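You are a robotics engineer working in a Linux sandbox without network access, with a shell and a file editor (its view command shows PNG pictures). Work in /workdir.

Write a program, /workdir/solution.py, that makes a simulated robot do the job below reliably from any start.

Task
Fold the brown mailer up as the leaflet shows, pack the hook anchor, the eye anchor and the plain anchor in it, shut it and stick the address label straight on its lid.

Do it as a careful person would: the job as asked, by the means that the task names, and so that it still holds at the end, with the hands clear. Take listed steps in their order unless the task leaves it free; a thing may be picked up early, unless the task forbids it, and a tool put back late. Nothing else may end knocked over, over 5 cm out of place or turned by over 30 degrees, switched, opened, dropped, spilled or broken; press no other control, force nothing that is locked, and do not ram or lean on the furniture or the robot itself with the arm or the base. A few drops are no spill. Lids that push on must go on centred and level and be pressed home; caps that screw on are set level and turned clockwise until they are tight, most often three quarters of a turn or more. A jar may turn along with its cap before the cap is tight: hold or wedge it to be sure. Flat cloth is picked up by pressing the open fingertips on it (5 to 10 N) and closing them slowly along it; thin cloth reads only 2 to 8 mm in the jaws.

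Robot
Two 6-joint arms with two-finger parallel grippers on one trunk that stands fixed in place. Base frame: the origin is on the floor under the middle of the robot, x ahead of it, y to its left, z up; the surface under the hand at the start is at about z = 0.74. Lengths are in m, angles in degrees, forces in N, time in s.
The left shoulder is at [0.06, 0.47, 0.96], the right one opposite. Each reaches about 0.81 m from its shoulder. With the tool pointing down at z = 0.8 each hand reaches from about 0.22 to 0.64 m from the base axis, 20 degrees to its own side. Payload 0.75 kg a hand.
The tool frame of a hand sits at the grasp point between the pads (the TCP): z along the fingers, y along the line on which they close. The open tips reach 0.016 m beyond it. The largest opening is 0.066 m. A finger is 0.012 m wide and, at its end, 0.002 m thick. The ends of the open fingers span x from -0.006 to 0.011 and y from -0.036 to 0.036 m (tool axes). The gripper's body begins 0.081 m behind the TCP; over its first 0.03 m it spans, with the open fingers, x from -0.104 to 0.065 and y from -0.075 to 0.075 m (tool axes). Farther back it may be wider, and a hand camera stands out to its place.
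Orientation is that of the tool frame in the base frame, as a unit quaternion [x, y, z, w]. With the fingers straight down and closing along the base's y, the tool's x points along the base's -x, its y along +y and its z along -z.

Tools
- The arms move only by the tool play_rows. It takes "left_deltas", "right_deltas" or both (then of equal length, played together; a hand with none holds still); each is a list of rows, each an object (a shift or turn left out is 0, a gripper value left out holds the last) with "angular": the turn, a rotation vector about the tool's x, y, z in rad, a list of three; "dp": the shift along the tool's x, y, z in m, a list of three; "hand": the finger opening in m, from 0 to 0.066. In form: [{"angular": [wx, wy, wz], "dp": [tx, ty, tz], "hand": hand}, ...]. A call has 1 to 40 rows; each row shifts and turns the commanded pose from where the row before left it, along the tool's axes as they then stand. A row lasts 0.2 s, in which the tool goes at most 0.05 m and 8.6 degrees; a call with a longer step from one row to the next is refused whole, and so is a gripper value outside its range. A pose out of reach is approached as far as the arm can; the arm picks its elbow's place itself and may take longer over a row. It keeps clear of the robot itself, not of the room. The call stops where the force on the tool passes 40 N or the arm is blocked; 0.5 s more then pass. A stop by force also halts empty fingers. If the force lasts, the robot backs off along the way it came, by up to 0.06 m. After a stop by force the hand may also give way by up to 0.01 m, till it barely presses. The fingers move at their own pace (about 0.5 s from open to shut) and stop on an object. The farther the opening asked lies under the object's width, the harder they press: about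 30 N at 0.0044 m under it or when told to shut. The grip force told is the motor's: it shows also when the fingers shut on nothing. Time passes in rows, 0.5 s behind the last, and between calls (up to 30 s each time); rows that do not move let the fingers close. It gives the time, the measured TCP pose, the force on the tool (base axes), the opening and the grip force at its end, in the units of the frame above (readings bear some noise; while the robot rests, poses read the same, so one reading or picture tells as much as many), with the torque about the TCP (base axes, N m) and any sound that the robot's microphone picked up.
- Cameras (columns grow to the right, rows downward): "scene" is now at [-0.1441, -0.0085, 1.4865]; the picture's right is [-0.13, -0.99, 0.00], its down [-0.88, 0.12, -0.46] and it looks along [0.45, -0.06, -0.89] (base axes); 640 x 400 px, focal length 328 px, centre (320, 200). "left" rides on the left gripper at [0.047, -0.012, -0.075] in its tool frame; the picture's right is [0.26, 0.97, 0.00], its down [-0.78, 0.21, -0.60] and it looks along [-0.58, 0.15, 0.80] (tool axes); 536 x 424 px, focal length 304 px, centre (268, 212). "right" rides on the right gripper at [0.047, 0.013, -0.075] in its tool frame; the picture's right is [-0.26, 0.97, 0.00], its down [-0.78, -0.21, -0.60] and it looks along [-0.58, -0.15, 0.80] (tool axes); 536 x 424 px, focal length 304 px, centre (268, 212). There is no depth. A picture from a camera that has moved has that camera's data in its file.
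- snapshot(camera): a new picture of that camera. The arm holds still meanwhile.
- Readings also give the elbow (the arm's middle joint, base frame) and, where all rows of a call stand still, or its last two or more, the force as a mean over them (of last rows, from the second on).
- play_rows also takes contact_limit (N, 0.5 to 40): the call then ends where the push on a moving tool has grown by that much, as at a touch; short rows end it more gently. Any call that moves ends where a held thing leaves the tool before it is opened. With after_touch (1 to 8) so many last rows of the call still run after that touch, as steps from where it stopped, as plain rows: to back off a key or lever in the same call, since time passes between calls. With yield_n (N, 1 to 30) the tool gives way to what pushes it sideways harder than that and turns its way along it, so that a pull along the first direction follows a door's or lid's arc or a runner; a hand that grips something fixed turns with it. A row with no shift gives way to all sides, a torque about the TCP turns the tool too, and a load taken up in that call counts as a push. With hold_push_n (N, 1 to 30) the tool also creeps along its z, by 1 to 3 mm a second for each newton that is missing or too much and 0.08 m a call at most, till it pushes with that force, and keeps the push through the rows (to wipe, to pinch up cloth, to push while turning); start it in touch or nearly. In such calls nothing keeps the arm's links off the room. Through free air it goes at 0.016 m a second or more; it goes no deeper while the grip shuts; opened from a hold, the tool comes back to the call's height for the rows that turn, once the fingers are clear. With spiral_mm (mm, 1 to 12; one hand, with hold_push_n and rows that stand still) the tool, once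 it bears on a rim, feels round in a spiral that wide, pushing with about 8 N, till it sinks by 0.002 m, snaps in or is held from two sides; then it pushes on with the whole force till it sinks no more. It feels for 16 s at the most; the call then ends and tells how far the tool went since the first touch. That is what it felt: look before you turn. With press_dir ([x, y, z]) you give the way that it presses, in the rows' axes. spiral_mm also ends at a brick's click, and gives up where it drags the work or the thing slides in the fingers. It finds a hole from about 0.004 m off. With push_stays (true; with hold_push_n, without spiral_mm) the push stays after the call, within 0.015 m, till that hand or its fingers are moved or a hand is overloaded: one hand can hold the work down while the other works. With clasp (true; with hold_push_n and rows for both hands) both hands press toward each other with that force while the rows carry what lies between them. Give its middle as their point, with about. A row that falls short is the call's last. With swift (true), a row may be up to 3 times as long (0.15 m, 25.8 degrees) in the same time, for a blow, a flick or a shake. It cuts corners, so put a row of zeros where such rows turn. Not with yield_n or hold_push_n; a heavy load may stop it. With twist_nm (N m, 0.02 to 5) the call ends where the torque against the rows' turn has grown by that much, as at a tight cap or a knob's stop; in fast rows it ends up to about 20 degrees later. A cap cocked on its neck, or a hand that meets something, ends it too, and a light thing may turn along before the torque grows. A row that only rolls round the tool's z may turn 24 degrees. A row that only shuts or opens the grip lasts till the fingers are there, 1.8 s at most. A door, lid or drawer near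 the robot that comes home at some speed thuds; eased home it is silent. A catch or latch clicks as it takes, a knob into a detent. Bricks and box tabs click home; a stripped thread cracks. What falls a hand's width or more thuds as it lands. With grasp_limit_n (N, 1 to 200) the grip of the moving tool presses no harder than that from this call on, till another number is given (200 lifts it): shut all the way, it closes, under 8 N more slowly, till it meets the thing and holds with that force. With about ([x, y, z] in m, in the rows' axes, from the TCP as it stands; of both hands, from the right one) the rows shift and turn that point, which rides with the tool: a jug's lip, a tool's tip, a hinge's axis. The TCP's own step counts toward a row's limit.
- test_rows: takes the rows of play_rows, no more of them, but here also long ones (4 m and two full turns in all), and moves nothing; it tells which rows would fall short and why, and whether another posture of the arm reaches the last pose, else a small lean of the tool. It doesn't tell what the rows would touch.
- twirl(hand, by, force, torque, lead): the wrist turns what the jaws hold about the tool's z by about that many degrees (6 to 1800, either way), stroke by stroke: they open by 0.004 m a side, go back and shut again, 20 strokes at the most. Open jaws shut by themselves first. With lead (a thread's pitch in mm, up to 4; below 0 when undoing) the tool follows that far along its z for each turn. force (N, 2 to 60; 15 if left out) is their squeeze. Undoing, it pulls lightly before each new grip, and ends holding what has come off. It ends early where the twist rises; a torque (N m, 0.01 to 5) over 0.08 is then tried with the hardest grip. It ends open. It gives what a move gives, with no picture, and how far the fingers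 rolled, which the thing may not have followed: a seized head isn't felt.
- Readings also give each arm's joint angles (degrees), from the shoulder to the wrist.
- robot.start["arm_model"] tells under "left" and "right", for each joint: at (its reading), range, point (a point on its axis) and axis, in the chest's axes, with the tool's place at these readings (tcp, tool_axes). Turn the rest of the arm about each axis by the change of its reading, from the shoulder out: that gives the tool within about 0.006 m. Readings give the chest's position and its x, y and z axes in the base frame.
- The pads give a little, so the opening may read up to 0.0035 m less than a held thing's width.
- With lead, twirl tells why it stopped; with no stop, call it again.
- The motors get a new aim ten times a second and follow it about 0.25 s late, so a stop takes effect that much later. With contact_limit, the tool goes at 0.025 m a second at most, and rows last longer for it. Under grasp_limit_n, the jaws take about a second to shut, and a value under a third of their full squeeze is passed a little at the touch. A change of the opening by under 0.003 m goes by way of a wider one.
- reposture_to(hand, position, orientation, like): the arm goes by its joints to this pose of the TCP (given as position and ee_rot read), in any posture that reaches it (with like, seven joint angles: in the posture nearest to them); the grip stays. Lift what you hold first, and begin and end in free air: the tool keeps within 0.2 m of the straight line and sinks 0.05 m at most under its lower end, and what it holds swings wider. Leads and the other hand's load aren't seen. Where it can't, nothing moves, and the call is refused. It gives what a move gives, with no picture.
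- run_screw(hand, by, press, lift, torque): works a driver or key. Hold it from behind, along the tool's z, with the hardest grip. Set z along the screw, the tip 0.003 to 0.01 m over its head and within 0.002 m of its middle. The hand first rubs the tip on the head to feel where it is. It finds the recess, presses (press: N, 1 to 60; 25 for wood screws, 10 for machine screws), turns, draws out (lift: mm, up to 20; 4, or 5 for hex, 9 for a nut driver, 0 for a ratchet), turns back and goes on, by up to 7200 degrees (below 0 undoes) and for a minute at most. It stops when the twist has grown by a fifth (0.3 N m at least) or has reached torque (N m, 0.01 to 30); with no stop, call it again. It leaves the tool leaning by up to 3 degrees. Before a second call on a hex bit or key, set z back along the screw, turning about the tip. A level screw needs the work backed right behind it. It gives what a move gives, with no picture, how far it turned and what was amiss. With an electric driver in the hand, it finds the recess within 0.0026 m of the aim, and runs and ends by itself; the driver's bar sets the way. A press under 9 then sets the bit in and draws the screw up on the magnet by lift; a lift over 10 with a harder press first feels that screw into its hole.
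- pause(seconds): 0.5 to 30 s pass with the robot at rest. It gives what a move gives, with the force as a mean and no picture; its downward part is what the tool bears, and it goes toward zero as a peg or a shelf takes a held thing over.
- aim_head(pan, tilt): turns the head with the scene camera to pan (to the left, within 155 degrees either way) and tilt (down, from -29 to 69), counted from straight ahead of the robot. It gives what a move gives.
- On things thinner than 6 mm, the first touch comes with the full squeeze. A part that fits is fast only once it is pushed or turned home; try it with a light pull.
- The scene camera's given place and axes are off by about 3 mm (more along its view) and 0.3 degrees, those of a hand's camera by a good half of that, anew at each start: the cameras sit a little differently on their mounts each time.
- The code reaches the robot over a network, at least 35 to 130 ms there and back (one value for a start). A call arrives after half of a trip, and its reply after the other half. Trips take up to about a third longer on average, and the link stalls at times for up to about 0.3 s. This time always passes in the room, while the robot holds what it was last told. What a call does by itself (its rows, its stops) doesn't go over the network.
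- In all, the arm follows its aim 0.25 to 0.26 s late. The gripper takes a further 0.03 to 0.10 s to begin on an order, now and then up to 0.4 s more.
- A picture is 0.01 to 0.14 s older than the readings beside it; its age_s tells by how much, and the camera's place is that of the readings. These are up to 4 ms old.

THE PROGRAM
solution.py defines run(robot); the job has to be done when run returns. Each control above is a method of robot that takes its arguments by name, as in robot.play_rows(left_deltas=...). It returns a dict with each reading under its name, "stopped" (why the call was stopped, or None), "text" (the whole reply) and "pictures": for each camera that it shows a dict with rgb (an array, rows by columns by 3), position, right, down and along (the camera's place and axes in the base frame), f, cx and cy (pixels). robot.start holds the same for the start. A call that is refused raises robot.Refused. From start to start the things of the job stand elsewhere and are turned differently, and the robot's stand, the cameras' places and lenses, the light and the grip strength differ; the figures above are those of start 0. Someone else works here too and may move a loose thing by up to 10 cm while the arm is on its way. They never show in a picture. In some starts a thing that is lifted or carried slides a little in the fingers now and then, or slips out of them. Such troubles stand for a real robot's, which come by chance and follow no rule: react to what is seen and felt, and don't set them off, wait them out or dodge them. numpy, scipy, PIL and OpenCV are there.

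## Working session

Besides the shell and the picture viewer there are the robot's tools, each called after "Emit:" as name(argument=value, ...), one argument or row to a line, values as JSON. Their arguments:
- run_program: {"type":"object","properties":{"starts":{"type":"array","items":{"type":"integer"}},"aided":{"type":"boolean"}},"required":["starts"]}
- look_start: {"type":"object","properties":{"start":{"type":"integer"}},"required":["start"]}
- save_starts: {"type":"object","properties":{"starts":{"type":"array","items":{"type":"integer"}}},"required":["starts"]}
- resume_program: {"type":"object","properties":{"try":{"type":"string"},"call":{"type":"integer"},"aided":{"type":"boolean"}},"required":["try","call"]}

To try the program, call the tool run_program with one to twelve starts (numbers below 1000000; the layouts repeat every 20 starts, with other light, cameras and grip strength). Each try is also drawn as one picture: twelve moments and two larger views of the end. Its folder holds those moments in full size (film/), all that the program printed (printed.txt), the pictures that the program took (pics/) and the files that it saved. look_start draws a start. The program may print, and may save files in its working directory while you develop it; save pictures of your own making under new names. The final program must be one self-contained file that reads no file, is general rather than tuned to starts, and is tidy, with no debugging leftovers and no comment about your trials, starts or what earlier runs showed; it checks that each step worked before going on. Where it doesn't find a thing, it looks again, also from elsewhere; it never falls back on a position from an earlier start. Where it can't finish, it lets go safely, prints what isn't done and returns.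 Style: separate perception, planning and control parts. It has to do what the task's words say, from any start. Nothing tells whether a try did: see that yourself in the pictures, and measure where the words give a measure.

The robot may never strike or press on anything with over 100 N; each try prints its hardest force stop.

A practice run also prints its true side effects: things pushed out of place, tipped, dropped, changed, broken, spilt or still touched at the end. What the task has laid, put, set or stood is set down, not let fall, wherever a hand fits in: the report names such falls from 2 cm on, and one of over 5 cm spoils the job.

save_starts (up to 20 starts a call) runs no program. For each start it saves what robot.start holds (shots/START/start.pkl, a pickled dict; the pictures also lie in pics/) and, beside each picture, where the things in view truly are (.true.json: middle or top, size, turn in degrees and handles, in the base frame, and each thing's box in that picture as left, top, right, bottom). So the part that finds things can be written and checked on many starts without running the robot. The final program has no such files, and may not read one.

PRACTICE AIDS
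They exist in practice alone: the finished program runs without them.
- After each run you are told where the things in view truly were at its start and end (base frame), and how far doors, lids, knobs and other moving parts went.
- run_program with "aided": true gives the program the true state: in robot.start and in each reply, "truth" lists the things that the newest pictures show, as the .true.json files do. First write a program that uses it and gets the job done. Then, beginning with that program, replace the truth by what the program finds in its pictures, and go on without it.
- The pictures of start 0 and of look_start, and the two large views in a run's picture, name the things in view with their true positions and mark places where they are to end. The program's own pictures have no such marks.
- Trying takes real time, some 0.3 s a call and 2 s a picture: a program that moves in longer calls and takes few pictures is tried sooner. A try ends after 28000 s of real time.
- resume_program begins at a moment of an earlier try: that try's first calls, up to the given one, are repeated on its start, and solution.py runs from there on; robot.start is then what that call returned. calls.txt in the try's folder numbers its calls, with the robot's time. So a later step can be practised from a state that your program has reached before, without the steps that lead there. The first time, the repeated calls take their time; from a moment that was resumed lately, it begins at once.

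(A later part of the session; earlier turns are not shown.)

Emit:
resume_program(
  try="051_start18",
  call=294,
  aided=true,
)

```text
start 18: the program ran to its end; ended at 702 s after 29 calls; force stops 0; side effects: none; picture: runs/052_start18/film.png
truly, at the start (base frame, m): brown mailer middle [0.323, -0.007, 0.741], turned -89.0 degrees; hook anchor middle [0.396, -0.319, 0.755], turned -90.0 degrees; brown mailer inside top [0.327, -0.006, 0.743], turned -89.0 degrees; eye anchor middle [0.461, -0.319, 0.755], turned -90.0 degrees; plain anchor middle [0.527, -0.3, 0.756], turned -90.0 degrees; address label middle [0.493, 0.302, 0.815], turned -59.0 degrees; brown mailer left outer wall middle [0.321, 0.121, 0.741], turned to -0.0 degrees (shut 90.0, open 0.0); brown mailer left wall top middle [0.321, 0.153, 0.741], turned to 0.0 degrees (shut 90.0, open 0.0); brown mailer left back ear middle [0.406, 0.114, 0.741], turned to 0.0 degrees (shut 90.0, open 0.0); brown mailer left inner wall middle [0.321, 0.185, 0.741], turned to 0.0 degrees (shut 90.0, open 0.0); brown mailer left front ear middle [0.237, 0.112, 0.741], turned to -0.0 degrees (shut 90.0, open 0.0); brown mailer back wall middle [0.408, -0.006, 0.741], turned to -0.0 degrees (shut 90.0, open 0.0); brown mailer front wall middle [0.237, -0.007, 0.741], turned to 0.0 degrees (shut 90.0, open 0.0); brown mailer left lid wing middle [0.492, 0.104, 0.741], turned to 0.0 degrees (shut 90.0, open 0.0); brown mailer lid middle [0.492, -0.005, 0.741], turned to -0.0 degrees (shut 90.0, open 0.0); brown mailer right inner wall middle [0.325, -0.198, 0.741], turned to 0.0 degrees (shut 90.0, open 0.0)
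truly, at the end (base frame, m): address label middle [0.384, -0.028, 0.799], turned -92.0 degrees; brown mailer right wall top middle [0.378, -0.103, 0.8], turned to 84.5 degrees (shut 90.0, open 0.0); brown mailer right lid wing middle [0.379, -0.091, 0.776], turned to 98.5 degrees (shut 90.0, open 0.0); brown mailer right inner wall middle [0.378, -0.099, 0.772], turned to 94.8 degrees (shut 90.0, open 0.0); brown mailer right outer wall middle [0.378, -0.106, 0.771], turned to 89.5 degrees (shut 90.0, open 0.0); brown mailer left wall top middle [0.383, 0.088, 0.8], turned to 83.9 degrees (shut 90.0, open 0.0); brown mailer lid middle [0.381, -0.008, 0.797], turned to 91.1 degrees (shut 90.0, open 0.0); brown mailer left front ear middle [0.35, 0.088, 0.771], turned to 89.5 degrees (shut 90.0, open 0.0); brown mailer left inner wall middle [0.383, 0.084, 0.772], turned to 95.3 degrees (shut 90.0, open 0.0); brown mailer back wall middle [0.437, -0.009, 0.771], turned to 91.3 degrees (shut 90.0, open 0.0); brown mailer left outer wall middle [0.383, 0.091, 0.771], turned to 89.5 degrees (shut 90.0, open 0.0); brown mailer front wall middle [0.323, -0.006, 0.77], turned to 86.5 degrees (shut 90.0, open 0.0); brown mailer tuck flap middle [0.327, -0.006, 0.769], turned to 88.4 degrees (shut 90.0, open 0.0); orange sample tray middle [0.459, -0.317, 0.748], turned -90.0 degrees; label feeder middle [0.53, 0.324, 0.777], turned -59.0 degrees; sample mailer leaflet middle [0.806, 0.071, 0.873], turned -81.0 degrees
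truly, parts that move: brown mailer left outer wall turns from 90 (shut) to 0 (open) degrees: -0 at the start, -0 to 89.5 on the way, 89.5 at the end; brown mailer left wall top turns from 90 (shut) to 0 (open) degrees: 0 at the start, 0 to 83.9 on the way, 83.9 at the end; brown mailer left back ear turns from 90 (shut) to 0 (open) degrees: 0 at the start, 0 to 0 on the way, 0 at the end; brown mailer left inner wall turns from 90 (shut) to 0 (open) degrees: 0 at the start, 0 to 95.3 on the way, 95.3 at the end; brown mailer left front ear turns from 90 (shut) to 0 (open) degrees: -0 at the start, -0 to 89.5 on the way, 89.5 at the end; brown mailer back wall turns from 90 (shut) to 0 (open) degrees: -0 at the start, -0 to 91.3 on the way, 91.3 at the end; brown mailer front wall turns from 90 (shut) to 0 (open) degrees: 0 at the start, 0 to 86.5 on the way, 86.5 at the end; brown mailer left lid wing turns from 90 (shut) to 0 (open) degrees: 0 at the start, 0 to 98.6 on the way, 98.6 at the end
296  l(-15,-22,121) e(-4,1,-4) F(-3,12,2) w0.0 | B=91 Lid=91 T~88 lw=99 rw~99
   label  True [  6.7 -20.8 104.4] [55. 80.  0.] -92.0 37 [0.821, 0.869] feeder [0.53, 0.324] -59.0
299  l(-9,-22,109) e(2,1,-1) F(0,-2,4) w0.0 | B=91 Lid=91 T=88 lw~99 rw=99
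   label  True [ 12.7 -20.6  91.4] [55. 80.  0.] -91.0 37 [0.809, 0.856] feeder [0.53, 0.324] -59.0
301  l(-11,-23,98) e(-0,-0,-1) F(-0,0,3) w0.0 | B=91 Lid=91 T=88 lw~99 rw=99
   label  True [ 10.8 -21.6  82.4] [55. 80.  0.] -92.0 35 [0.801, 0.845] feeder [0.53, 0.324] -59.0
303  l(-17,-23,87) e(-0,0,-1) F(1,-2,4) w0.0 | B=91 Lid=91 T=88 lw~99 rw=99
   label  True [  8.7 -20.7  76.4] [55. 80.  0.] -92.0 24 [0.801, 0.834] feeder [0.53, 0.324] -59.0
305  l(-21,-22,76) e(0,1,-1) F(0,-2,4) w0.0 | B=91 Lid=91 T=88 lw~99 rw=99
   label  True [  5.7 -19.8  71.4] [55. 80.  0.] -92.0 13 [0.801, 0.823] feeder [0.53, 0.324] -59.0
307  l(-23,-21,66) e(0,2,-1) F(-2,10,7) w0.0 | B=91 Lid=91 T=89 lw~99 rw=99
   label  True [  4.7 -19.8  65.4] [55. 80.  0.] -92.0 3 [0.799, 0.813] feeder [0.53, 0.324] -59.0
310 dab r(25,-18,64) e(-0,2,4) F(-3,-0,12) w0.1 | B=91 Lid=91 T=88 lw~99 rw=99
311 dab r(5,-18,63) e(3,2,3) F(3,5,12) w0.1 | B=91 Lid=91 T=88 lw~99 rw=98
   label  True [  4.7 -19.8  64.4] [55. 80.  0.] -92.0 2 [0.798, 0.813] feeder [0.53, 0.324] -59.0
## checkpoint 312 held
313 open l(-21,-21,67) e(-0,2,-4) F(1,-3,-6) w8.2 | B=91 Lid=91 T=88 lw~99 rw=98
   label  True [  3.7 -19.9  64.4] [55. 80.  0.] -92.0 2 [0.798, 0.811] feeder [0.53, 0.324] -59.0
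315  l(-30,-18,64) e(-1,5,-7) F(2,-4,-6) w8.2 | B=91 Lid=91 T=88 lw~99 rw=98
   label  True [  2.7 -19.9  60.4] [55. 80.  0.] -92.0 2 [0.798, 0.804] feeder [0.53, 0.324] -59.0
317  l(-39,-20,66) e(-0,3,-5) F(4,-13,-7) w8.2 | B=91 Lid=91 T=88 lw~99 rw=98
   label  True [  2.7 -19.9  58.4] [55. 80.  0.] -92.0 2 [0.797, 0.801] feeder [0.53, 0.324] -59.0
319  l(-56,-21,71) e(-0,2,-5) F(3,-11,-7) w8.2 | B=91 Lid=91 T=88 lw~99 rw=98
   label  True [  2.7 -19.9  58.4] [55. 80.  0.] -92.0 2 [0.797, 0.801] feeder [0.53, 0.324] -59.0
321  l(-49,61,129) e(1,1,-1) F(2,-9,-4) w8.2 | B=91 Lid=91 T=88 lw~99 rw=98
322  r(37,-78,109) e(2,-3,-1) F(9,6,-4) w66.0 | B=91 Lid=91 T=88 lw~99 rw=98
   label  True [  2.7 -19.9  58.4] [55. 80.  0.] -92.0 2 [0.797, 0.801] feeder [0.53, 0.324] -59.0
## checkpoint 323 laid
```

```bash
cd /workdir && wc -l src/*.py dev/*.py && cat src/a_geom.py
```

```text
   229 src/a_geom.py
   306 src/b_percept.py
   191 src/c_control.py
   513 src/z_dev.py
    37 dev/base0.py
    89 dev/base1.py
    74 dev/base2.py
   190 dev/bk.py
    43 dev/clear.py
    42 dev/dry.py
    13 dev/f1.py
    19 dev/f2.py
    25 dev/f3.py
    31 dev/f4.py
    20 dev/f5.py
    69 dev/fit0.py
    27 dev/kin.py
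    21 dev/lab.py
    28 dev/lid.py
    20 dev/opt.py
    21 dev/pv.py
     7 dev/q.py
    15 dev/rect.py
    19 dev/slot.py
    14 dev/t1.py
    13 dev/t2.py
    15 dev/t3.py
    38 dev/t4.py
  2129 total
"""Folds a roll-end mailer, packs three anchors in it, shuts it and labels it.

Lengths are in mm and angles in degrees. The mailer's frame has its origin on the table
under the middle of the base, u (x) toward the lid, v (y) to the left and z up.
"""
import re
from collections import namedtuple

import cv2
import numpy as np
from scipy import ndimage
from scipy.optimize import least_squares, minimize
from scipy.spatial.transform import Rotation

# ======================================================================================
# Geometry
# ======================================================================================

U, V, Z = np.eye(3)
LEFT, RIGHT = 1, -1
HAND = {LEFT: 'left', RIGHT: 'right'}
TABLE = 740.0


def vec(*values):
    return np.array(values, float)


def unit(v):
    return np.asarray(v, float) / np.linalg.norm(v)


def at_most(v, length):
    return v * min(1, length / max(np.linalg.norm(v), 1e-9))


def sin(angle):
    return np.sin(np.radians(angle))


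def cos(angle):
    return np.cos(np.radians(angle))


def atan2(y, x):
    return np.degrees(np.arctan2(y, x))


def wrap(angle):
    return (angle + 180) % 360 - 180


def steps(start, end, most):
    """Evenly spaced values after start, up to and with end, at most `most` apart."""
    return np.linspace(start, end, max(1, int(np.ceil(abs(end - start) / most))) + 1)[1:]


def turn(axis, angle):
    """Rotation matrix about a unit axis."""
    cross = np.array([[0, -axis[2], axis[1]], [axis[2], 0, -axis[0]], [-axis[1], axis[0], 0]])
    return np.eye(3) + sin(angle) * cross + (1 - cos(angle)) * cross @ cross


def rotvec(matrix):
    return Rotation.from_matrix(matrix).as_rotvec()


def from_rotvec(vector):
    return Rotation.from_rotvec(vector).as_matrix()


class Pose(namedtuple('Pose', 'p R')):
    """A place and an orientation; also the map from that frame to its parent's."""

    def __matmul__(self, other):
        return Pose(self.p + self.R @ other.p, self.R @ other.R)

    def __call__(self, points):
        return np.asarray(points, float) @ self.R.T + self.p

    @property
    def inv(self):
        return Pose(-self.R.T @ self.p, self.R.T)

    @property
    def yaw(self):
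        return atan2(self.R[1, 0], self.R[0, 0])


WORLD = Pose(np.zeros(3), np.eye(3))


def on_table(x, y, yaw):
    return Pose(vec(x, y, TABLE), turn(Z, yaw))


def hinged(point, axis, angle):
    """The motion that turns by angle about a line."""
    R = turn(axis, angle)
    return Pose(point - R @ point, R)


def tool(back, closing):
    """Hand orientation from the direction fingertip-to-wrist and the line of closing.

    The hand's camera lies on the side back x closing, its bulky housing opposite."""
    z = -unit(back)
    y = unit(closing - z * (closing @ z))
    return np.column_stack([np.cross(y, z), y, z])


def lean(toward, angle):
    """The vertical, leant by angle toward a level direction."""
    return cos(angle) * Z + sin(angle) * np.asarray(toward, float)


# ======================================================================================
# The arms' kinematics
# ======================================================================================

TIP = vec(3.6, 0, 16)                   # the shut fingertips, from the TCP in tool axes
UPPER_ARM, FOREARM, WRIST_TO_TCP = vec(59.55, 0, 300), 300.0, 200.0
JOINT_LOW, JOINT_HIGH = vec(-175, -104, 2, -175, -105, -175), vec(175, 70, 178, 175, 126, 175)


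def shoulder(side):
    return vec(60, 470 * side, 960)


def chain(side, q):
    """Fingertip pose, and each joint's place and axis, at joint angles q."""
    p, R, joints = shoulder(side), np.eye(3), []
    links = (0 * Z, UPPER_ARM, FOREARM * Z, 0 * Z, 0 * Z, WRIST_TO_TCP * Z + TIP)
    for axis, angle, link in zip((-side * Z, V, V, -side * Z, V, -side * Z), q, links):
        joints.append((p, R @ axis))
        R = R @ turn(axis, angle)
        p = p + R @ link
    return Pose(p, R), joints


def forward(side, q):
    return chain(side, q)[0]


def jacobian(side, q):
    """Fingertip shift per radian of each joint."""
    tip, joints = chain(side, q)
    return np.column_stack([np.cross(axis, tip.p - p) for p, axis in joints])


def inverse(side, pose, near):
    """Joint angles for a fingertip pose, in the posture next to `near`; None if too far."""
    wrist = pose(-TIP - WRIST_TO_TCP * Z) - shoulder(side)
    upper, kink = np.linalg.norm(UPPER_ARM), atan2(UPPER_ARM[0], UPPER_ARM[2])
    bend = (wrist @ wrist - upper ** 2 - FOREARM ** 2) / (2 * upper * FOREARM)
    if abs(bend) > 1:
        return None
    bend = np.degrees(np.arccos(bend))
    yaw = atan2(wrist[1], wrist[0])
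    lift = (atan2(np.hypot(*wrist[:2]), wrist[2]) - kink
            - atan2(FOREARM * sin(bend), upper + FOREARM * cos(bend)))
    M = (turn(Z, yaw) @ turn(V, lift + bend + kink)).T @ pose.R
    q = vec(-side * yaw, lift, bend + kink, -side * atan2(M[1, 2], M[0, 2]),
            np.degrees(np.arccos(np.clip(M[2, 2], -1, 1))), -side * atan2(M[2, 1], -M[2, 0]))
    options = [near + wrap(x - near) for x in (q, q + vec(0, 0, 0, 180, -2 * q[4], 180))]
    return min(options, key=lambda x: np.abs(x - near).sum())


# ======================================================================================
# The mailer
# ======================================================================================

CARD = 3.0
WALL_U, EAR_V, SIDE_V, WING_V = 56.5, 95.0, 98.3, 87.0     # creases of the flat blank
TOP_V, INNER_V, INNER_END = 156.5, 163.2, 218.5
LID_U, FLAP_U, FLAP_END = 114.6, 223.7, 275.5
FRONT, BACK = -1, 1

Panel = namedtuple('Panel', 'parent point axis outline')


def build_panels():
    """Every panel's parent, crease and outline (u, v) in the flat blank, parents first."""
    panels = {}

    def add(name, parent, point, outward, outline):
        panels[name] = Panel(parent, vec(*point, CARD / 2), np.cross(outward, Z),
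                             np.array(outline, float))

    def mirrored(half):
        return half + [(u, -v) for u, v in reversed(half)]

    add('base', None, (0, 0), U, mirrored([(-WALL_U, SIDE_V), (WALL_U, SIDE_V)]))
    add('front', 'base', (-WALL_U, 0), -U, mirrored(
        [(-104, 0.1), (-107, 7.5), (-LID_U, 10.5), (-LID_U, EAR_V), (-WALL_U, EAR_V)]))
    add('back', 'base', (WALL_U, 0), U, mirrored([(WALL_U, EAR_V), (LID_U, EAR_V)]))
    add('lid', 'back', (LID_U, 0), U, mirrored([(LID_U, WING_V), (FLAP_U, WING_V)]))
    add('flap', 'lid', (FLAP_U, 0), U, mirrored(
        [(FLAP_U, 82), (253.5, 82), (262, 80.3), (269, 75.5), (273.8, 68.5), (FLAP_END, 60)]))
    ear = [(59, EAR_V), (59, 144), (63, 148), (96.5, 148), (110.5, 123), (112.5, EAR_V)]
    wing = [(118, WING_V), (121, 100), (128, 111), (140, 123), (152, 131), (163, 135.5),
            (200, 135.5), (216, WING_V)]
    for side in (LEFT, RIGHT):
        def strip(v0, half0, v1, half1):
            return [(-half0, side * v0), (-half1, side * v1), (half1, side * v1),
                    (half0, side * v0)]

        for end, wall in ((FRONT, 'front'), (BACK, 'back')):
            add(('ear', end, side), wall, (0, side * EAR_V), side * V,
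                [(end * u, side * v) for u, v in ear])
        add(('wing', side), 'lid', (0, side * WING_V), side * V, [(u, side * v) for u, v in wing])
        add(('outer', side), 'base', (0, side * SIDE_V), side * V,
            strip(SIDE_V, 57.5, TOP_V, 57.5))
        add(('top', side), ('outer', side), (0, side * TOP_V), side * V,
            strip(TOP_V, 57.5, INNER_V, 54))
        add(('inner', side), ('top', side), (0, side * INNER_V), side * V,
            strip(INNER_V, 54, INNER_END, 52))
    return panels


PANELS = build_panels()


def folded(name, angles):
    """The motion that takes a panel from the flat blank to where these angles put it."""
    panel = PANELS[name]
    if panel.parent is None:
        return WORLD
    return folded(panel.parent, angles) @ hinged(panel.point, panel.axis, angles.get(name, 0))
```

```bash
cd /workdir && cat src/b_percept.py
```

```text
# ======================================================================================
# Perception
# ======================================================================================

class View:
    """A picture with its camera, whose pose is in the base frame."""

    def __init__(self, picture):
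        axes = np.column_stack([picture[key] for key in ('right', 'down', 'along')])
        self.pose = Pose(1000 * vec(*picture['position']), Rotation.from_matrix(axes).as_matrix())
        self.f, self.centre = picture['f'], vec(picture['cx'], picture['cy']) - 0.5
        self.rgb = np.asarray(picture['rgb'])[..., :3].astype(np.float32)
        log = np.log(self.rgb + 6)
        self.light = log.mean(2)
        self.warmth = log[..., 0] - log[..., 2]
        smooth = cv2.GaussianBlur(self.rgb, (0, 0), 1)
        black = (smooth.max(2) < 75) & (smooth[..., 0] < 1.25 * smooth[..., 2] + 14)
        black = cv2.morphologyEx(black.astype(np.uint8), cv2.MORPH_OPEN, np.ones((7, 7)))
        self.robot = cv2.dilate(black, np.ones((9, 9))).astype(np.float32)

    def pixels(self, points):
        """Pixels of points given in the camera's frame."""
        return points[..., :2] / np.maximum(points[..., 2:], 1) * self.f + self.centre

    def project(self, points):
        return self.pixels(self.pose.inv(points))

    def cast(self, pixels, height):
        """Where the rays through pixels meet a level plane."""
        pixels = np.asarray(pixels, float)
        rays = np.concatenate([(pixels - self.centre) / self.f, np.ones_like(pixels[..., :1])], -1)
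        rays = rays @ self.pose.R.T
        return self.pose.p + rays * (height - self.pose.p[2]) / rays[..., 2:]

    @staticmethod
    def sample(image, pixels, outside=np.nan):
        flat = pixels.reshape(len(pixels), -1, 2).astype(np.float32)
        values = cv2.remap(image, flat[..., 0], flat[..., 1], cv2.INTER_LINEAR,
                           borderValue=(outside,) * 4)
        return values.reshape(pixels.shape[:-1] + image.shape[2:])


def build_marks():
    """The visible lines of each panel: (start, end, whether it is a line on the card)."""
    marks = {name: [] for name in PANELS}
    for name, panel in PANELS.items():
        creases = [other for key, other in PANELS.items() if name in (key, other.parent)
                   and other.parent is not None]
        outline = np.c_[panel.outline, np.full(len(panel.outline), CARD / 2)]
        if np.cross(outline, np.roll(outline, -1, 0))[:, 2].sum() < 0:
            outline = outline[::-1]
        for a, b in zip(outline, np.roll(outline, -1, 0)):
            on = [c for c in creases
                  if np.abs(np.cross(np.array([a, b]) - c.point, c.axis)).max() < 0.1]
            if not on or on[0] is panel:
                marks[name].append((a, b, bool(on)))
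    return marks


MARKS = build_marks()


def hidden(points, eye, angles, owners):
    """Which points of the mailer another of its panels hides from the eye."""
    result = np.zeros(len(points), bool)
    for index, (name, panel) in enumerate(PANELS.items()):
        flat = folded(name, angles).inv
        p, e = flat(points) - CARD / 2 * Z, flat(eye) - CARD / 2 * Z
        crosses = (p[:, 2] * e[2] < 0) & (owners != index)
        for i in np.flatnonzero(crosses & ~result):
            hit = p[i] + (e - p[i]) * p[i, 2] / (p[i, 2] - e[2])
            result[i] = cv2.pointPolygonTest(panel.outline.astype(np.float32),
                                             (hit[0], hit[1]), True) > -1.5
    return result


class Probes:
    """Short pieces of the mailer's lines, and how the picture looks across each of them."""

    def __init__(self, view, seen, angles, reach, panels):
        """`seen` is the mailer's pose in the camera's frame; `reach` is in pixels."""
        self.view, self.names = view, list(PANELS)
        eye, rows = seen.inv.p, []
        for name in panels:
            place = folded(name, angles)
            face = np.sign(place.inv(eye)[2] - CARD / 2)
            for a, b, ridge in MARKS[name]:
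                along, length = unit(b - a), np.linalg.norm(b - a)
                share = np.linspace(0, 1, int(length) + 2)[:, None]
                dense = a + share * (b - a) + face * CARD / 2 * Z
                local = seen(place(dense))
                pixels = view.pixels(local)
                walked = np.r_[0, np.cumsum(np.linalg.norm(np.diff(pixels, axis=0), axis=1))]
                cell = np.floor(walked / max(walked[-1], 1) * 0.999 * round(walked[-1] / 14))
                for k in np.unique(cell) if walked[-1] > 7 else ():
                    i = int(np.median(np.flatnonzero(cell == k)))
                    if local[i, 2] > 30 and (np.abs(pixels[i] / view.centre - 1) < 1).all():
                        rows.append((self.names.index(name), dense[i], along, ridge))
        self.count = len(rows)
        if not rows:
            return
        self.owner, self.flat, along, self.ridge = map(np.array, zip(*rows))
        points = self.place(self.flat, angles)
        self.origin = view.pixels(seen(points))
        tangent = view.pixels(seen(self.place(self.flat + 0.5 * along, angles))) - self.origin
        tangent /= np.linalg.norm(tangent, axis=1, keepdims=True)
        self.normal = tangent @ [[0, 1], [-1, 0]]
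        outward = view.pixels(seen(self.place(self.flat + np.cross(along, Z), angles)))
        self.normal *= np.sign(((outward - self.origin) * self.normal).sum(1))[:, None]
        rim = view.pixels(seen(self.place(self.flat * [1, 1, -1] + CARD * Z, angles)))
        shows_rim = ((rim - self.origin) * self.normal).sum(1) > 1.5
        self.offsets = np.arange(-reach - 6, reach + 6.1, 0.5)
        grid = (self.origin[:, None, None] + self.offsets[:, None, None] * self.normal[:, None, None]
                + np.linspace(-6, 6, 7)[:, None] * tangent[:, None, None])
        self.free = ((view.sample(view.robot, grid, 1).max(2) < 0.5)
                     & ~hidden(points, eye, angles, self.owner)[:, None])
        self.strength = self.respond(grid, shows_rim) * ndimage.minimum_filter1d(self.free, 9, 1)

    def place(self, flat, angles):
        points = np.empty_like(flat)
        for index in np.unique(self.owner):
            points[self.owner == index] = folded(self.names[index], angles)(flat[self.owner == index])
        return points

    def respond(self, grid, shows_rim):
        """0 to 1 across each piece: how much it looks like a dark line, or like an edge."""
        light, warmth = (self.view.sample(image, grid, 0).mean(2)
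                         for image in (self.view.light, self.view.warmth))
        line = ndimage.gaussian_filter1d(light, 7, 1) - ndimage.gaussian_filter1d(light, 2, 1)
        step, tint = (ndimage.gaussian_filter1d(x, 2.2, 1, order=1) for x in (light, warmth))
        step = np.where(shows_rim[:, None] & (step > 0), 0, step)
        raw = np.where(self.ridge[:, None], line / 0.02, np.hypot(step / 0.012, tint / 0.010))
        peaks = (raw == ndimage.maximum_filter1d(raw, 5, 1)) & (raw > 0.3)
        return peaks * raw ** 2 / (1 + raw ** 2)

    def shifts(self, seen, angles):
        """How far each piece lies from where it was probed, across its line."""
        pixels = self.view.pixels(seen(self.place(self.flat, angles)))
        return ((pixels - self.origin) * self.normal).sum(1)

    def match(self, shifts, spread):
        """The likeliest line near each piece, and the belief in it."""
        near = self.strength * np.exp(-0.5 * ((self.offsets - shifts[:, None]) / spread) ** 2)
        total = near.sum(1)
        return (near @ self.offsets) / np.maximum(total, 1e-9), total / (total + 0.15)

    def score(self, shifts, spread=1.5):
        """How well each piece lies on a line; NaN where the picture can't tell."""
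        near = self.strength * np.exp(-0.5 * ((self.offsets - shifts[:, None]) / spread) ** 2)
        index = np.clip(np.searchsorted(self.offsets, shifts), 0, len(self.offsets) - 1)
        return np.where(self.free[np.arange(self.count), index], near.max(1), np.nan)


def nudged(pose, x):
    """A pose shifted by x[:3] and turned by x[3:6] in its own axes."""
    return pose @ Pose(x[:3], from_rotvec(np.radians(x[3:6])))


def slope(function, x, h=0.01):
    base = function(x)
    return np.column_stack([(function(x + h * e) - base) / h for e in np.eye(len(x))])


Fit = namedtuple('Fit', 'x information score pieces')


def track(view, seen, angles, prior, loose=(), panels=PANELS, start=None, spreads=(10, 5, 2.5)):
    """Fits the mailer to a picture: a nudge of `seen`, then changes of the loose creases.

    `prior` is the covariance of these."""
    def state(x):
        changed = {name: angles.get(name, 0) + d for name, d in zip(loose, x[6:])}
        return nudged(seen, x), {**angles, **changed}

    x = np.zeros(len(prior)) if start is None else start
    stiffness = np.linalg.inv(prior)
    for spread in spreads:
        probes = Probes(view, *state(x), round(2.5 * spread), panels)
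        if probes.count < 8:
            return Fit(x, 0 * prior, 0, 0)
        x0, J = x, slope(lambda y: probes.shifts(*state(y)), x)
        for width in np.geomspace(spread, 0.5 * spread, 8):
            found, belief = probes.match(J @ (x - x0), width)
            information = J.T * belief @ J / max(2.0, 0.6 * width) ** 2
            pull = J.T * belief @ (found + J @ x0) / max(2.0, 0.6 * width) ** 2
            x = np.linalg.solve(information + stiffness, pull)
    scores = probes.score(J @ (x - x0))
    pieces = int(np.isfinite(scores).sum())
    return Fit(x, information, np.nansum(scores) / max(pieces, 1), pieces)


def nominal_mount(side):
    """A hand camera's pose from the fingertips."""
    axes = [[0.2563 * side, 0.9666, 0], [-0.7754, 0.2059 * side, -0.597],
            [-0.577, 0.1528 * side, 0.8023]]
    return Pose(vec(43.6, -12.45 * side, -91.5), Rotation.from_matrix(np.transpose(axes)).as_matrix())


FINGER_OUTLINE = np.array([[6.8, 40.4, -11.5], [5.1, 32.9, 0.5], [-4.95, 32.6, -0.2],
                           [-9.65, 33.95, -12.2]])


def measure_mount(view, side):
    """Where a hand camera truly sits, from the outline of the open fingertips."""
    nominal = nominal_mount(side)
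    light = cv2.GaussianBlur(np.exp(view.light), (0, 0), 1.2)

    def misfit(shift):
        total = 0
        for flip in (1, -1):
            corners = view.pixels(Pose(nominal.p + shift, nominal.R).inv(FINGER_OUTLINE * [1, flip, 1]))
            for a, b in zip(corners, corners[1:]):
                normal = unit(b - a) @ [[0, 1], [-1, 0]]
                normal *= np.sign((a - corners.mean(0)) @ normal)
                line = np.linspace(a, b, 9)[1:-1]
                outer, inner = view.sample(light, np.array([line + normal, line - normal]), 0)
                total += np.mean(outer - inner)
        return 0.2 * shift @ shift - total

    guesses = np.mgrid[-3:4:1.5, -3:4:1.5, -3:4:3].reshape(3, -1).T
    best = minimize(misfit, min(guesses, key=misfit) + 0.3, method='Powell', options={'xtol': 0.01})
    return Pose(nominal.p + best.x, nominal.R)


class Belief:
    """A Kalman filter over both arms' joint offsets and the mailer's place (x, y, z, yaw)."""

    JOINTS = {LEFT: slice(0, 6), RIGHT: slice(6, 12)}
    PLACE = slice(12, 16)

    def __init__(self):
        self.x = np.r_[np.zeros(14), TABLE, 0]
        self.P = np.diag(np.r_[[0.6, 0.6, 0.6, 2.5, 2, 3] * 2, 8, 8, 2, 2] ** 2)
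        self.mount = {side: nominal_mount(side) for side in HAND}
        self.angles = {}

    def offsets(self, side):
        return self.x[self.JOINTS[side]].copy()

    @staticmethod
    def place_of(x):
        return Pose(x[12:15].copy(), turn(Z, x[15]))

    @property
    def place(self):
        return self.place_of(self.x)

    def put(self, pose, shift, spin):
        """The mailer is about at this pose, give or take so many mm and degrees."""
        self.x[[12, 13, 15]] = pose.p[0], pose.p[1], pose.yaw
        self.P[[12, 13, 15], [12, 13, 15]] += vec(shift, shift, spin) ** 2

    def doubt(self, shift, spin):
        self.put(self.place, shift, spin)

    def camera(self, side, q, x=None):
        x = self.x if x is None else x
        return forward(side, q + x[self.JOINTS[side]]) @ self.mount[side]

    def see(self, view, side, q, loose=None, panels=PANELS):
        """Takes in a hand camera's picture if the mailer is found in it.

        `loose` maps creases whose angles are to be measured to their doubt in degrees."""
        loose = loose or {}
        joints = np.arange(16)[self.JOINTS[side]]
        P = self.P.copy()
        P[joints, joints] += vec(0.05, 0.06, 0.06, 0.15, 0.12, 0.15) ** 2
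        seen = self.camera(side, q).inv @ self.place

        def nudge(x):
            change = seen.inv @ self.camera(side, q, x).inv @ self.place_of(x)
            return np.r_[change.p, np.degrees(rotvec(change.R))]

        H = slope(nudge, self.x)
        prior = np.diag(np.r_[np.zeros(6), list(loose.values())] ** 2)
        prior[:6, :6] = H @ P @ H.T + np.diag([0.04] * 3 + [0.005] * 3)
        fit = search(view, seen, self.angles, prior, list(loose), panels)
        if found(fit):
            gain = P @ H.T @ np.linalg.inv(prior[:6, :6])
            after = np.linalg.inv(np.linalg.inv(prior) + fit.information)
            self.x = self.x + gain @ fit.x[:6]
            self.P = P - gain @ (prior - after)[:6, :6] @ gain.T
            for name, change in zip(loose, fit.x[6:]):
                self.angles[name] = self.angles.get(name, 0) + change
        return fit


def found(fit):
    return fit.score > 0.5 and fit.pieces >= 25


def search(view, seen, angles, prior, loose=(), panels=PANELS):
    """Tracks the mailer from the expected pose and, where that is unsure, from others."""
    def merit(fit):
        return (fit.score - 0.3) * fit.pieces - 0.3 * fit.x @ np.linalg.solve(prior, fit.x)

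    best = track(view, seen, angles, prior, loose, panels)
    draws = np.random.default_rng(0).multivariate_normal(0 * best.x, prior, 6)
    for start in np.vstack([0 * best.x, draws]):
        if best.score > 0.6 and best.pieces >= 25:
            break
        fit = track(view, seen, angles, prior, loose, panels, start, (24, 12, 6, 2.5))
        best = max(best, fit, key=merit)
    return best
```

```bash
cd /workdir && cat src/c_control.py
```

```text
# ======================================================================================
# Control
# ======================================================================================

class Failed(Exception):
    """A step of the job could not be done."""


# A way point of the fingertips' midpoint; what is left out stays as it was. Speed is in
# mm a row, and force is what the tips are to exert there.
Way = namedtuple('Way', 'p R gap speed force', defaults=(None,) * 5)

OPEN = 66.0
JOINT_LAG = vec(0.40, 0.60, 0.58, 0.25, 0.2, 0.4)       # degrees lost to friction
JOINT_STIFFNESS = vec(48, 265, 240, 10.4, 37, 10.4)     # N m per radian


class Arm:
    """What is known of one arm; makes the rows that bring it to true poses."""

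    def __init__(self, side, reading):
        self.side, self.name = side, HAND[side]
        self.offsets = np.zeros(6)      # true joint angles less the read ones
        self.bias = np.zeros(6)         # commanded lead that makes up for sag
        self.update(reading)
        self.gap = self.width
        self.resync()

    def update(self, reading):
        name = self.name
        self.read = Pose(1000 * vec(*reading[name + '_position']),
                         Rotation.from_quat(reading[name + '_ee_rot']).as_matrix())
        self.width = 1000 * reading[name + '_width']
        self.felt = vec(*reading[name + '_ft_force'])
        q = np.delete(reading[name + '_joint angles'], 2)
        J = jacobian(self.side, q) * np.pi / 180
        self.q = q + np.linalg.pinv(J) @ (self.read(TIP) - forward(self.side, q).p)

    def resync(self):
        """After a stop, the arm has sagged from the pose that it took as its command."""
        self.command = forward(self.side, self.q + self.bias) @ Pose(-TIP, np.eye(3))
        self.goal, self.q_goal = self.pose, self.q
        self.slack, self.force = np.zeros(6), np.zeros(3)

    def calibrate(self, offsets):
        self.offsets = offsets
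        self.goal = forward(self.side, self.q_goal + offsets)

    @property
    def pose(self):
        return forward(self.side, self.q + self.offsets)

    def row_to(self, goal, gap, force):
        q = inverse(self.side, goal, self.q_goal)
        if q is None or (q < JOINT_LOW).any() or (q > JOINT_HIGH).any():
            raise Failed(f'a pose is out of the {self.name} arm\'s reach')
        q = q - self.offsets
        self.slack = np.clip(self.slack + (q - self.q_goal) / 0.08, -1, 1)
        if force.any() and np.allclose(q, self.q_goal):
            self.slack *= 0.3
        push = np.degrees(jacobian(self.side, q).T @ force / 1000 / JOINT_STIFFNESS)
        command = (forward(self.side, q + JOINT_LAG * self.slack + self.bias + push)
                   @ Pose(-TIP, np.eye(3)))
        step = self.command.inv @ command
        shift, spin = at_most(step.p, 49), at_most(rotvec(step.R), np.radians(8.5))
        self.command = self.command @ Pose(shift, from_rotvec(spin))
        self.goal, self.q_goal, self.gap, self.force = goal, q, gap, force
        return {'dp': (shift / 1000).tolist(), 'angular': spin.tolist(), 'hand': gap / 1000}

    def learn(self):
        """Leads the joints by what they still lack, and takes up their friction that way."""
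        if not self.force.any():
            lack = self.q_goal - self.q
            self.bias = self.bias + 0.7 * lack
            self.slack = np.where(np.abs(lack) > 0.2 * JOINT_LAG, np.sign(lack), self.slack)


class Arms:
    """Moves the hands along way points given in a frame of choice."""

    SPEED, TURN_RATE, FORCE_RATE, MOST_ROWS = 35.0, 6.5, 6.0, 40

    def __init__(self, robot):
        self.robot = robot
        self.arm = {side: Arm(side, robot.start) for side in HAND}
        self.frame = WORLD
        self.clicks = 0

    def at(self, side):
        """Where the fingertips are, by the readings."""
        return self.frame.inv @ self.arm[side].pose

    def goal(self, side):
        return self.frame.inv @ self.arm[side].goal

    def take(self, reply):
        for arm in self.arm.values():
            arm.update(reply)
        self.clicks += reply['text'].count('click')
        return reply

    def wait(self, seconds):
        self.take(self.robot.pause(seconds=seconds))

    def spelled_out(self, side, ways, count):
        """`count` way points with nothing left out, in the base frame."""
        arm, frame = self.arm[side], self.frame
        path = [Way(*arm.goal, arm.gap, None, arm.force)]
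        for way in (list(ways) + [Way()] * count)[:count]:
            last = path[-1]
            path.append(Way(last.p if way.p is None else frame(way.p),
                            last.R if way.R is None else frame.R @ way.R,
                            last.gap if way.gap is None else way.gap, way.speed or self.SPEED,
                            last.force if way.force is None else frame.R @ way.force))
        return path[1:]

    def rows(self, legs):
        """The rows that bring each hand to its next way point, all in the same time."""
        starts, count = {}, 1
        for side, way in legs.items():
            arm = self.arm[side]
            spin = rotvec(arm.goal.R.T @ way.R)
            starts[side] = arm.goal, spin, arm.gap, arm.force
            count = max(count, np.linalg.norm(way.p - arm.goal.p) / way.speed,
                        np.degrees(np.linalg.norm(spin)) / self.TURN_RATE,
                        np.linalg.norm(way.force - arm.force) / self.FORCE_RATE)
        rows = []
        for share in steps(0, 1, 1 / (count - 1e-6)):
            rows.append({})
            for side, (pose, spin, gap, force) in starts.items():
                way = legs[side]
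                goal = Pose(pose.p + share * (way.p - pose.p), pose.R @ from_rotvec(share * spin))
                rows[-1][side] = self.arm[side].row_to(goal, gap + share * (way.gap - gap),
                                                       force + share * (way.force - force))
        return rows

    def send(self, legs, **options):
        """Plays the legs. Gives None, or why they were stopped and in which leg."""
        rows = [(index, row) for index, leg in enumerate(legs) for row in self.rows(leg)]
        for first in range(0, len(rows), self.MOST_ROWS):
            batch = rows[first:first + self.MOST_ROWS]
            deltas = {HAND[side] + '_deltas': [row[side] for _, row in batch] for side in legs[0]}
            reply = self.take(self.robot.play_rows(**deltas, **options))
            if reply['stopped']:
                number = re.search(r'row (\d+)', reply['stopped'])
                index, row = batch[min(int(number[1]) if number else 1, len(batch)) - 1]
                for side, arm in self.arm.items():
                    arm.resync()
                    arm.gap = 1000 * row[side]['hand'] if side in row else arm.gap
                return reply['stopped'], index
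        return None

    def play(self, paths, learn=False, carrying=False, **options):
        """Plays way points for one or both hands together. Tells whether all were played.

        Card that slides out from between the fingers stops a call; that is played on."""
        count = max(map(len, paths.values()))
        pressing = [side for side, arm in self.arm.items() if arm.force.any()]
        full = {side: self.spelled_out(side, paths.get(side, ()), count)
                for side in {*paths, *pressing}}
        sides, first = list(paths), 0
        for _ in range(8):
            stop = self.send([{side: full[side][i] for side in sides} for i in range(first, count)],
                             **options)
            if stop is None:
                for side in paths if learn else ():
                    self.arm[side].learn()
                return True
            if carrying or 'left the tool' not in stop[0]:
                break
            sides, first = list(full), first + stop[1]
        return False

    def move(self, side, *ways, **options):
        return self.play({side: ways}, **options)

    def reposture(self, side, p, R, like):
        """Goes by the joints to a pose, in the posture next to the joint angles `like`."""
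        arm = self.arm[side]
        q = inverse(side, self.frame @ Pose(p, R), like)
        if q is None:
            raise Failed(f'a pose is out of the {arm.name} arm\'s reach')
        tcp = forward(side, q - arm.offsets) @ Pose(-TIP, np.eye(3))
        self.take(self.robot.reposture_to(
            hand=arm.name, position=(tcp.p / 1000).tolist(),
            orientation=Rotation.from_matrix(tcp.R).as_quat().tolist(),
            like=np.insert(q - arm.offsets, 2, 0).tolist()))
        arm.resync()
        arm.command, arm.bias[3:] = tcp, 0
```

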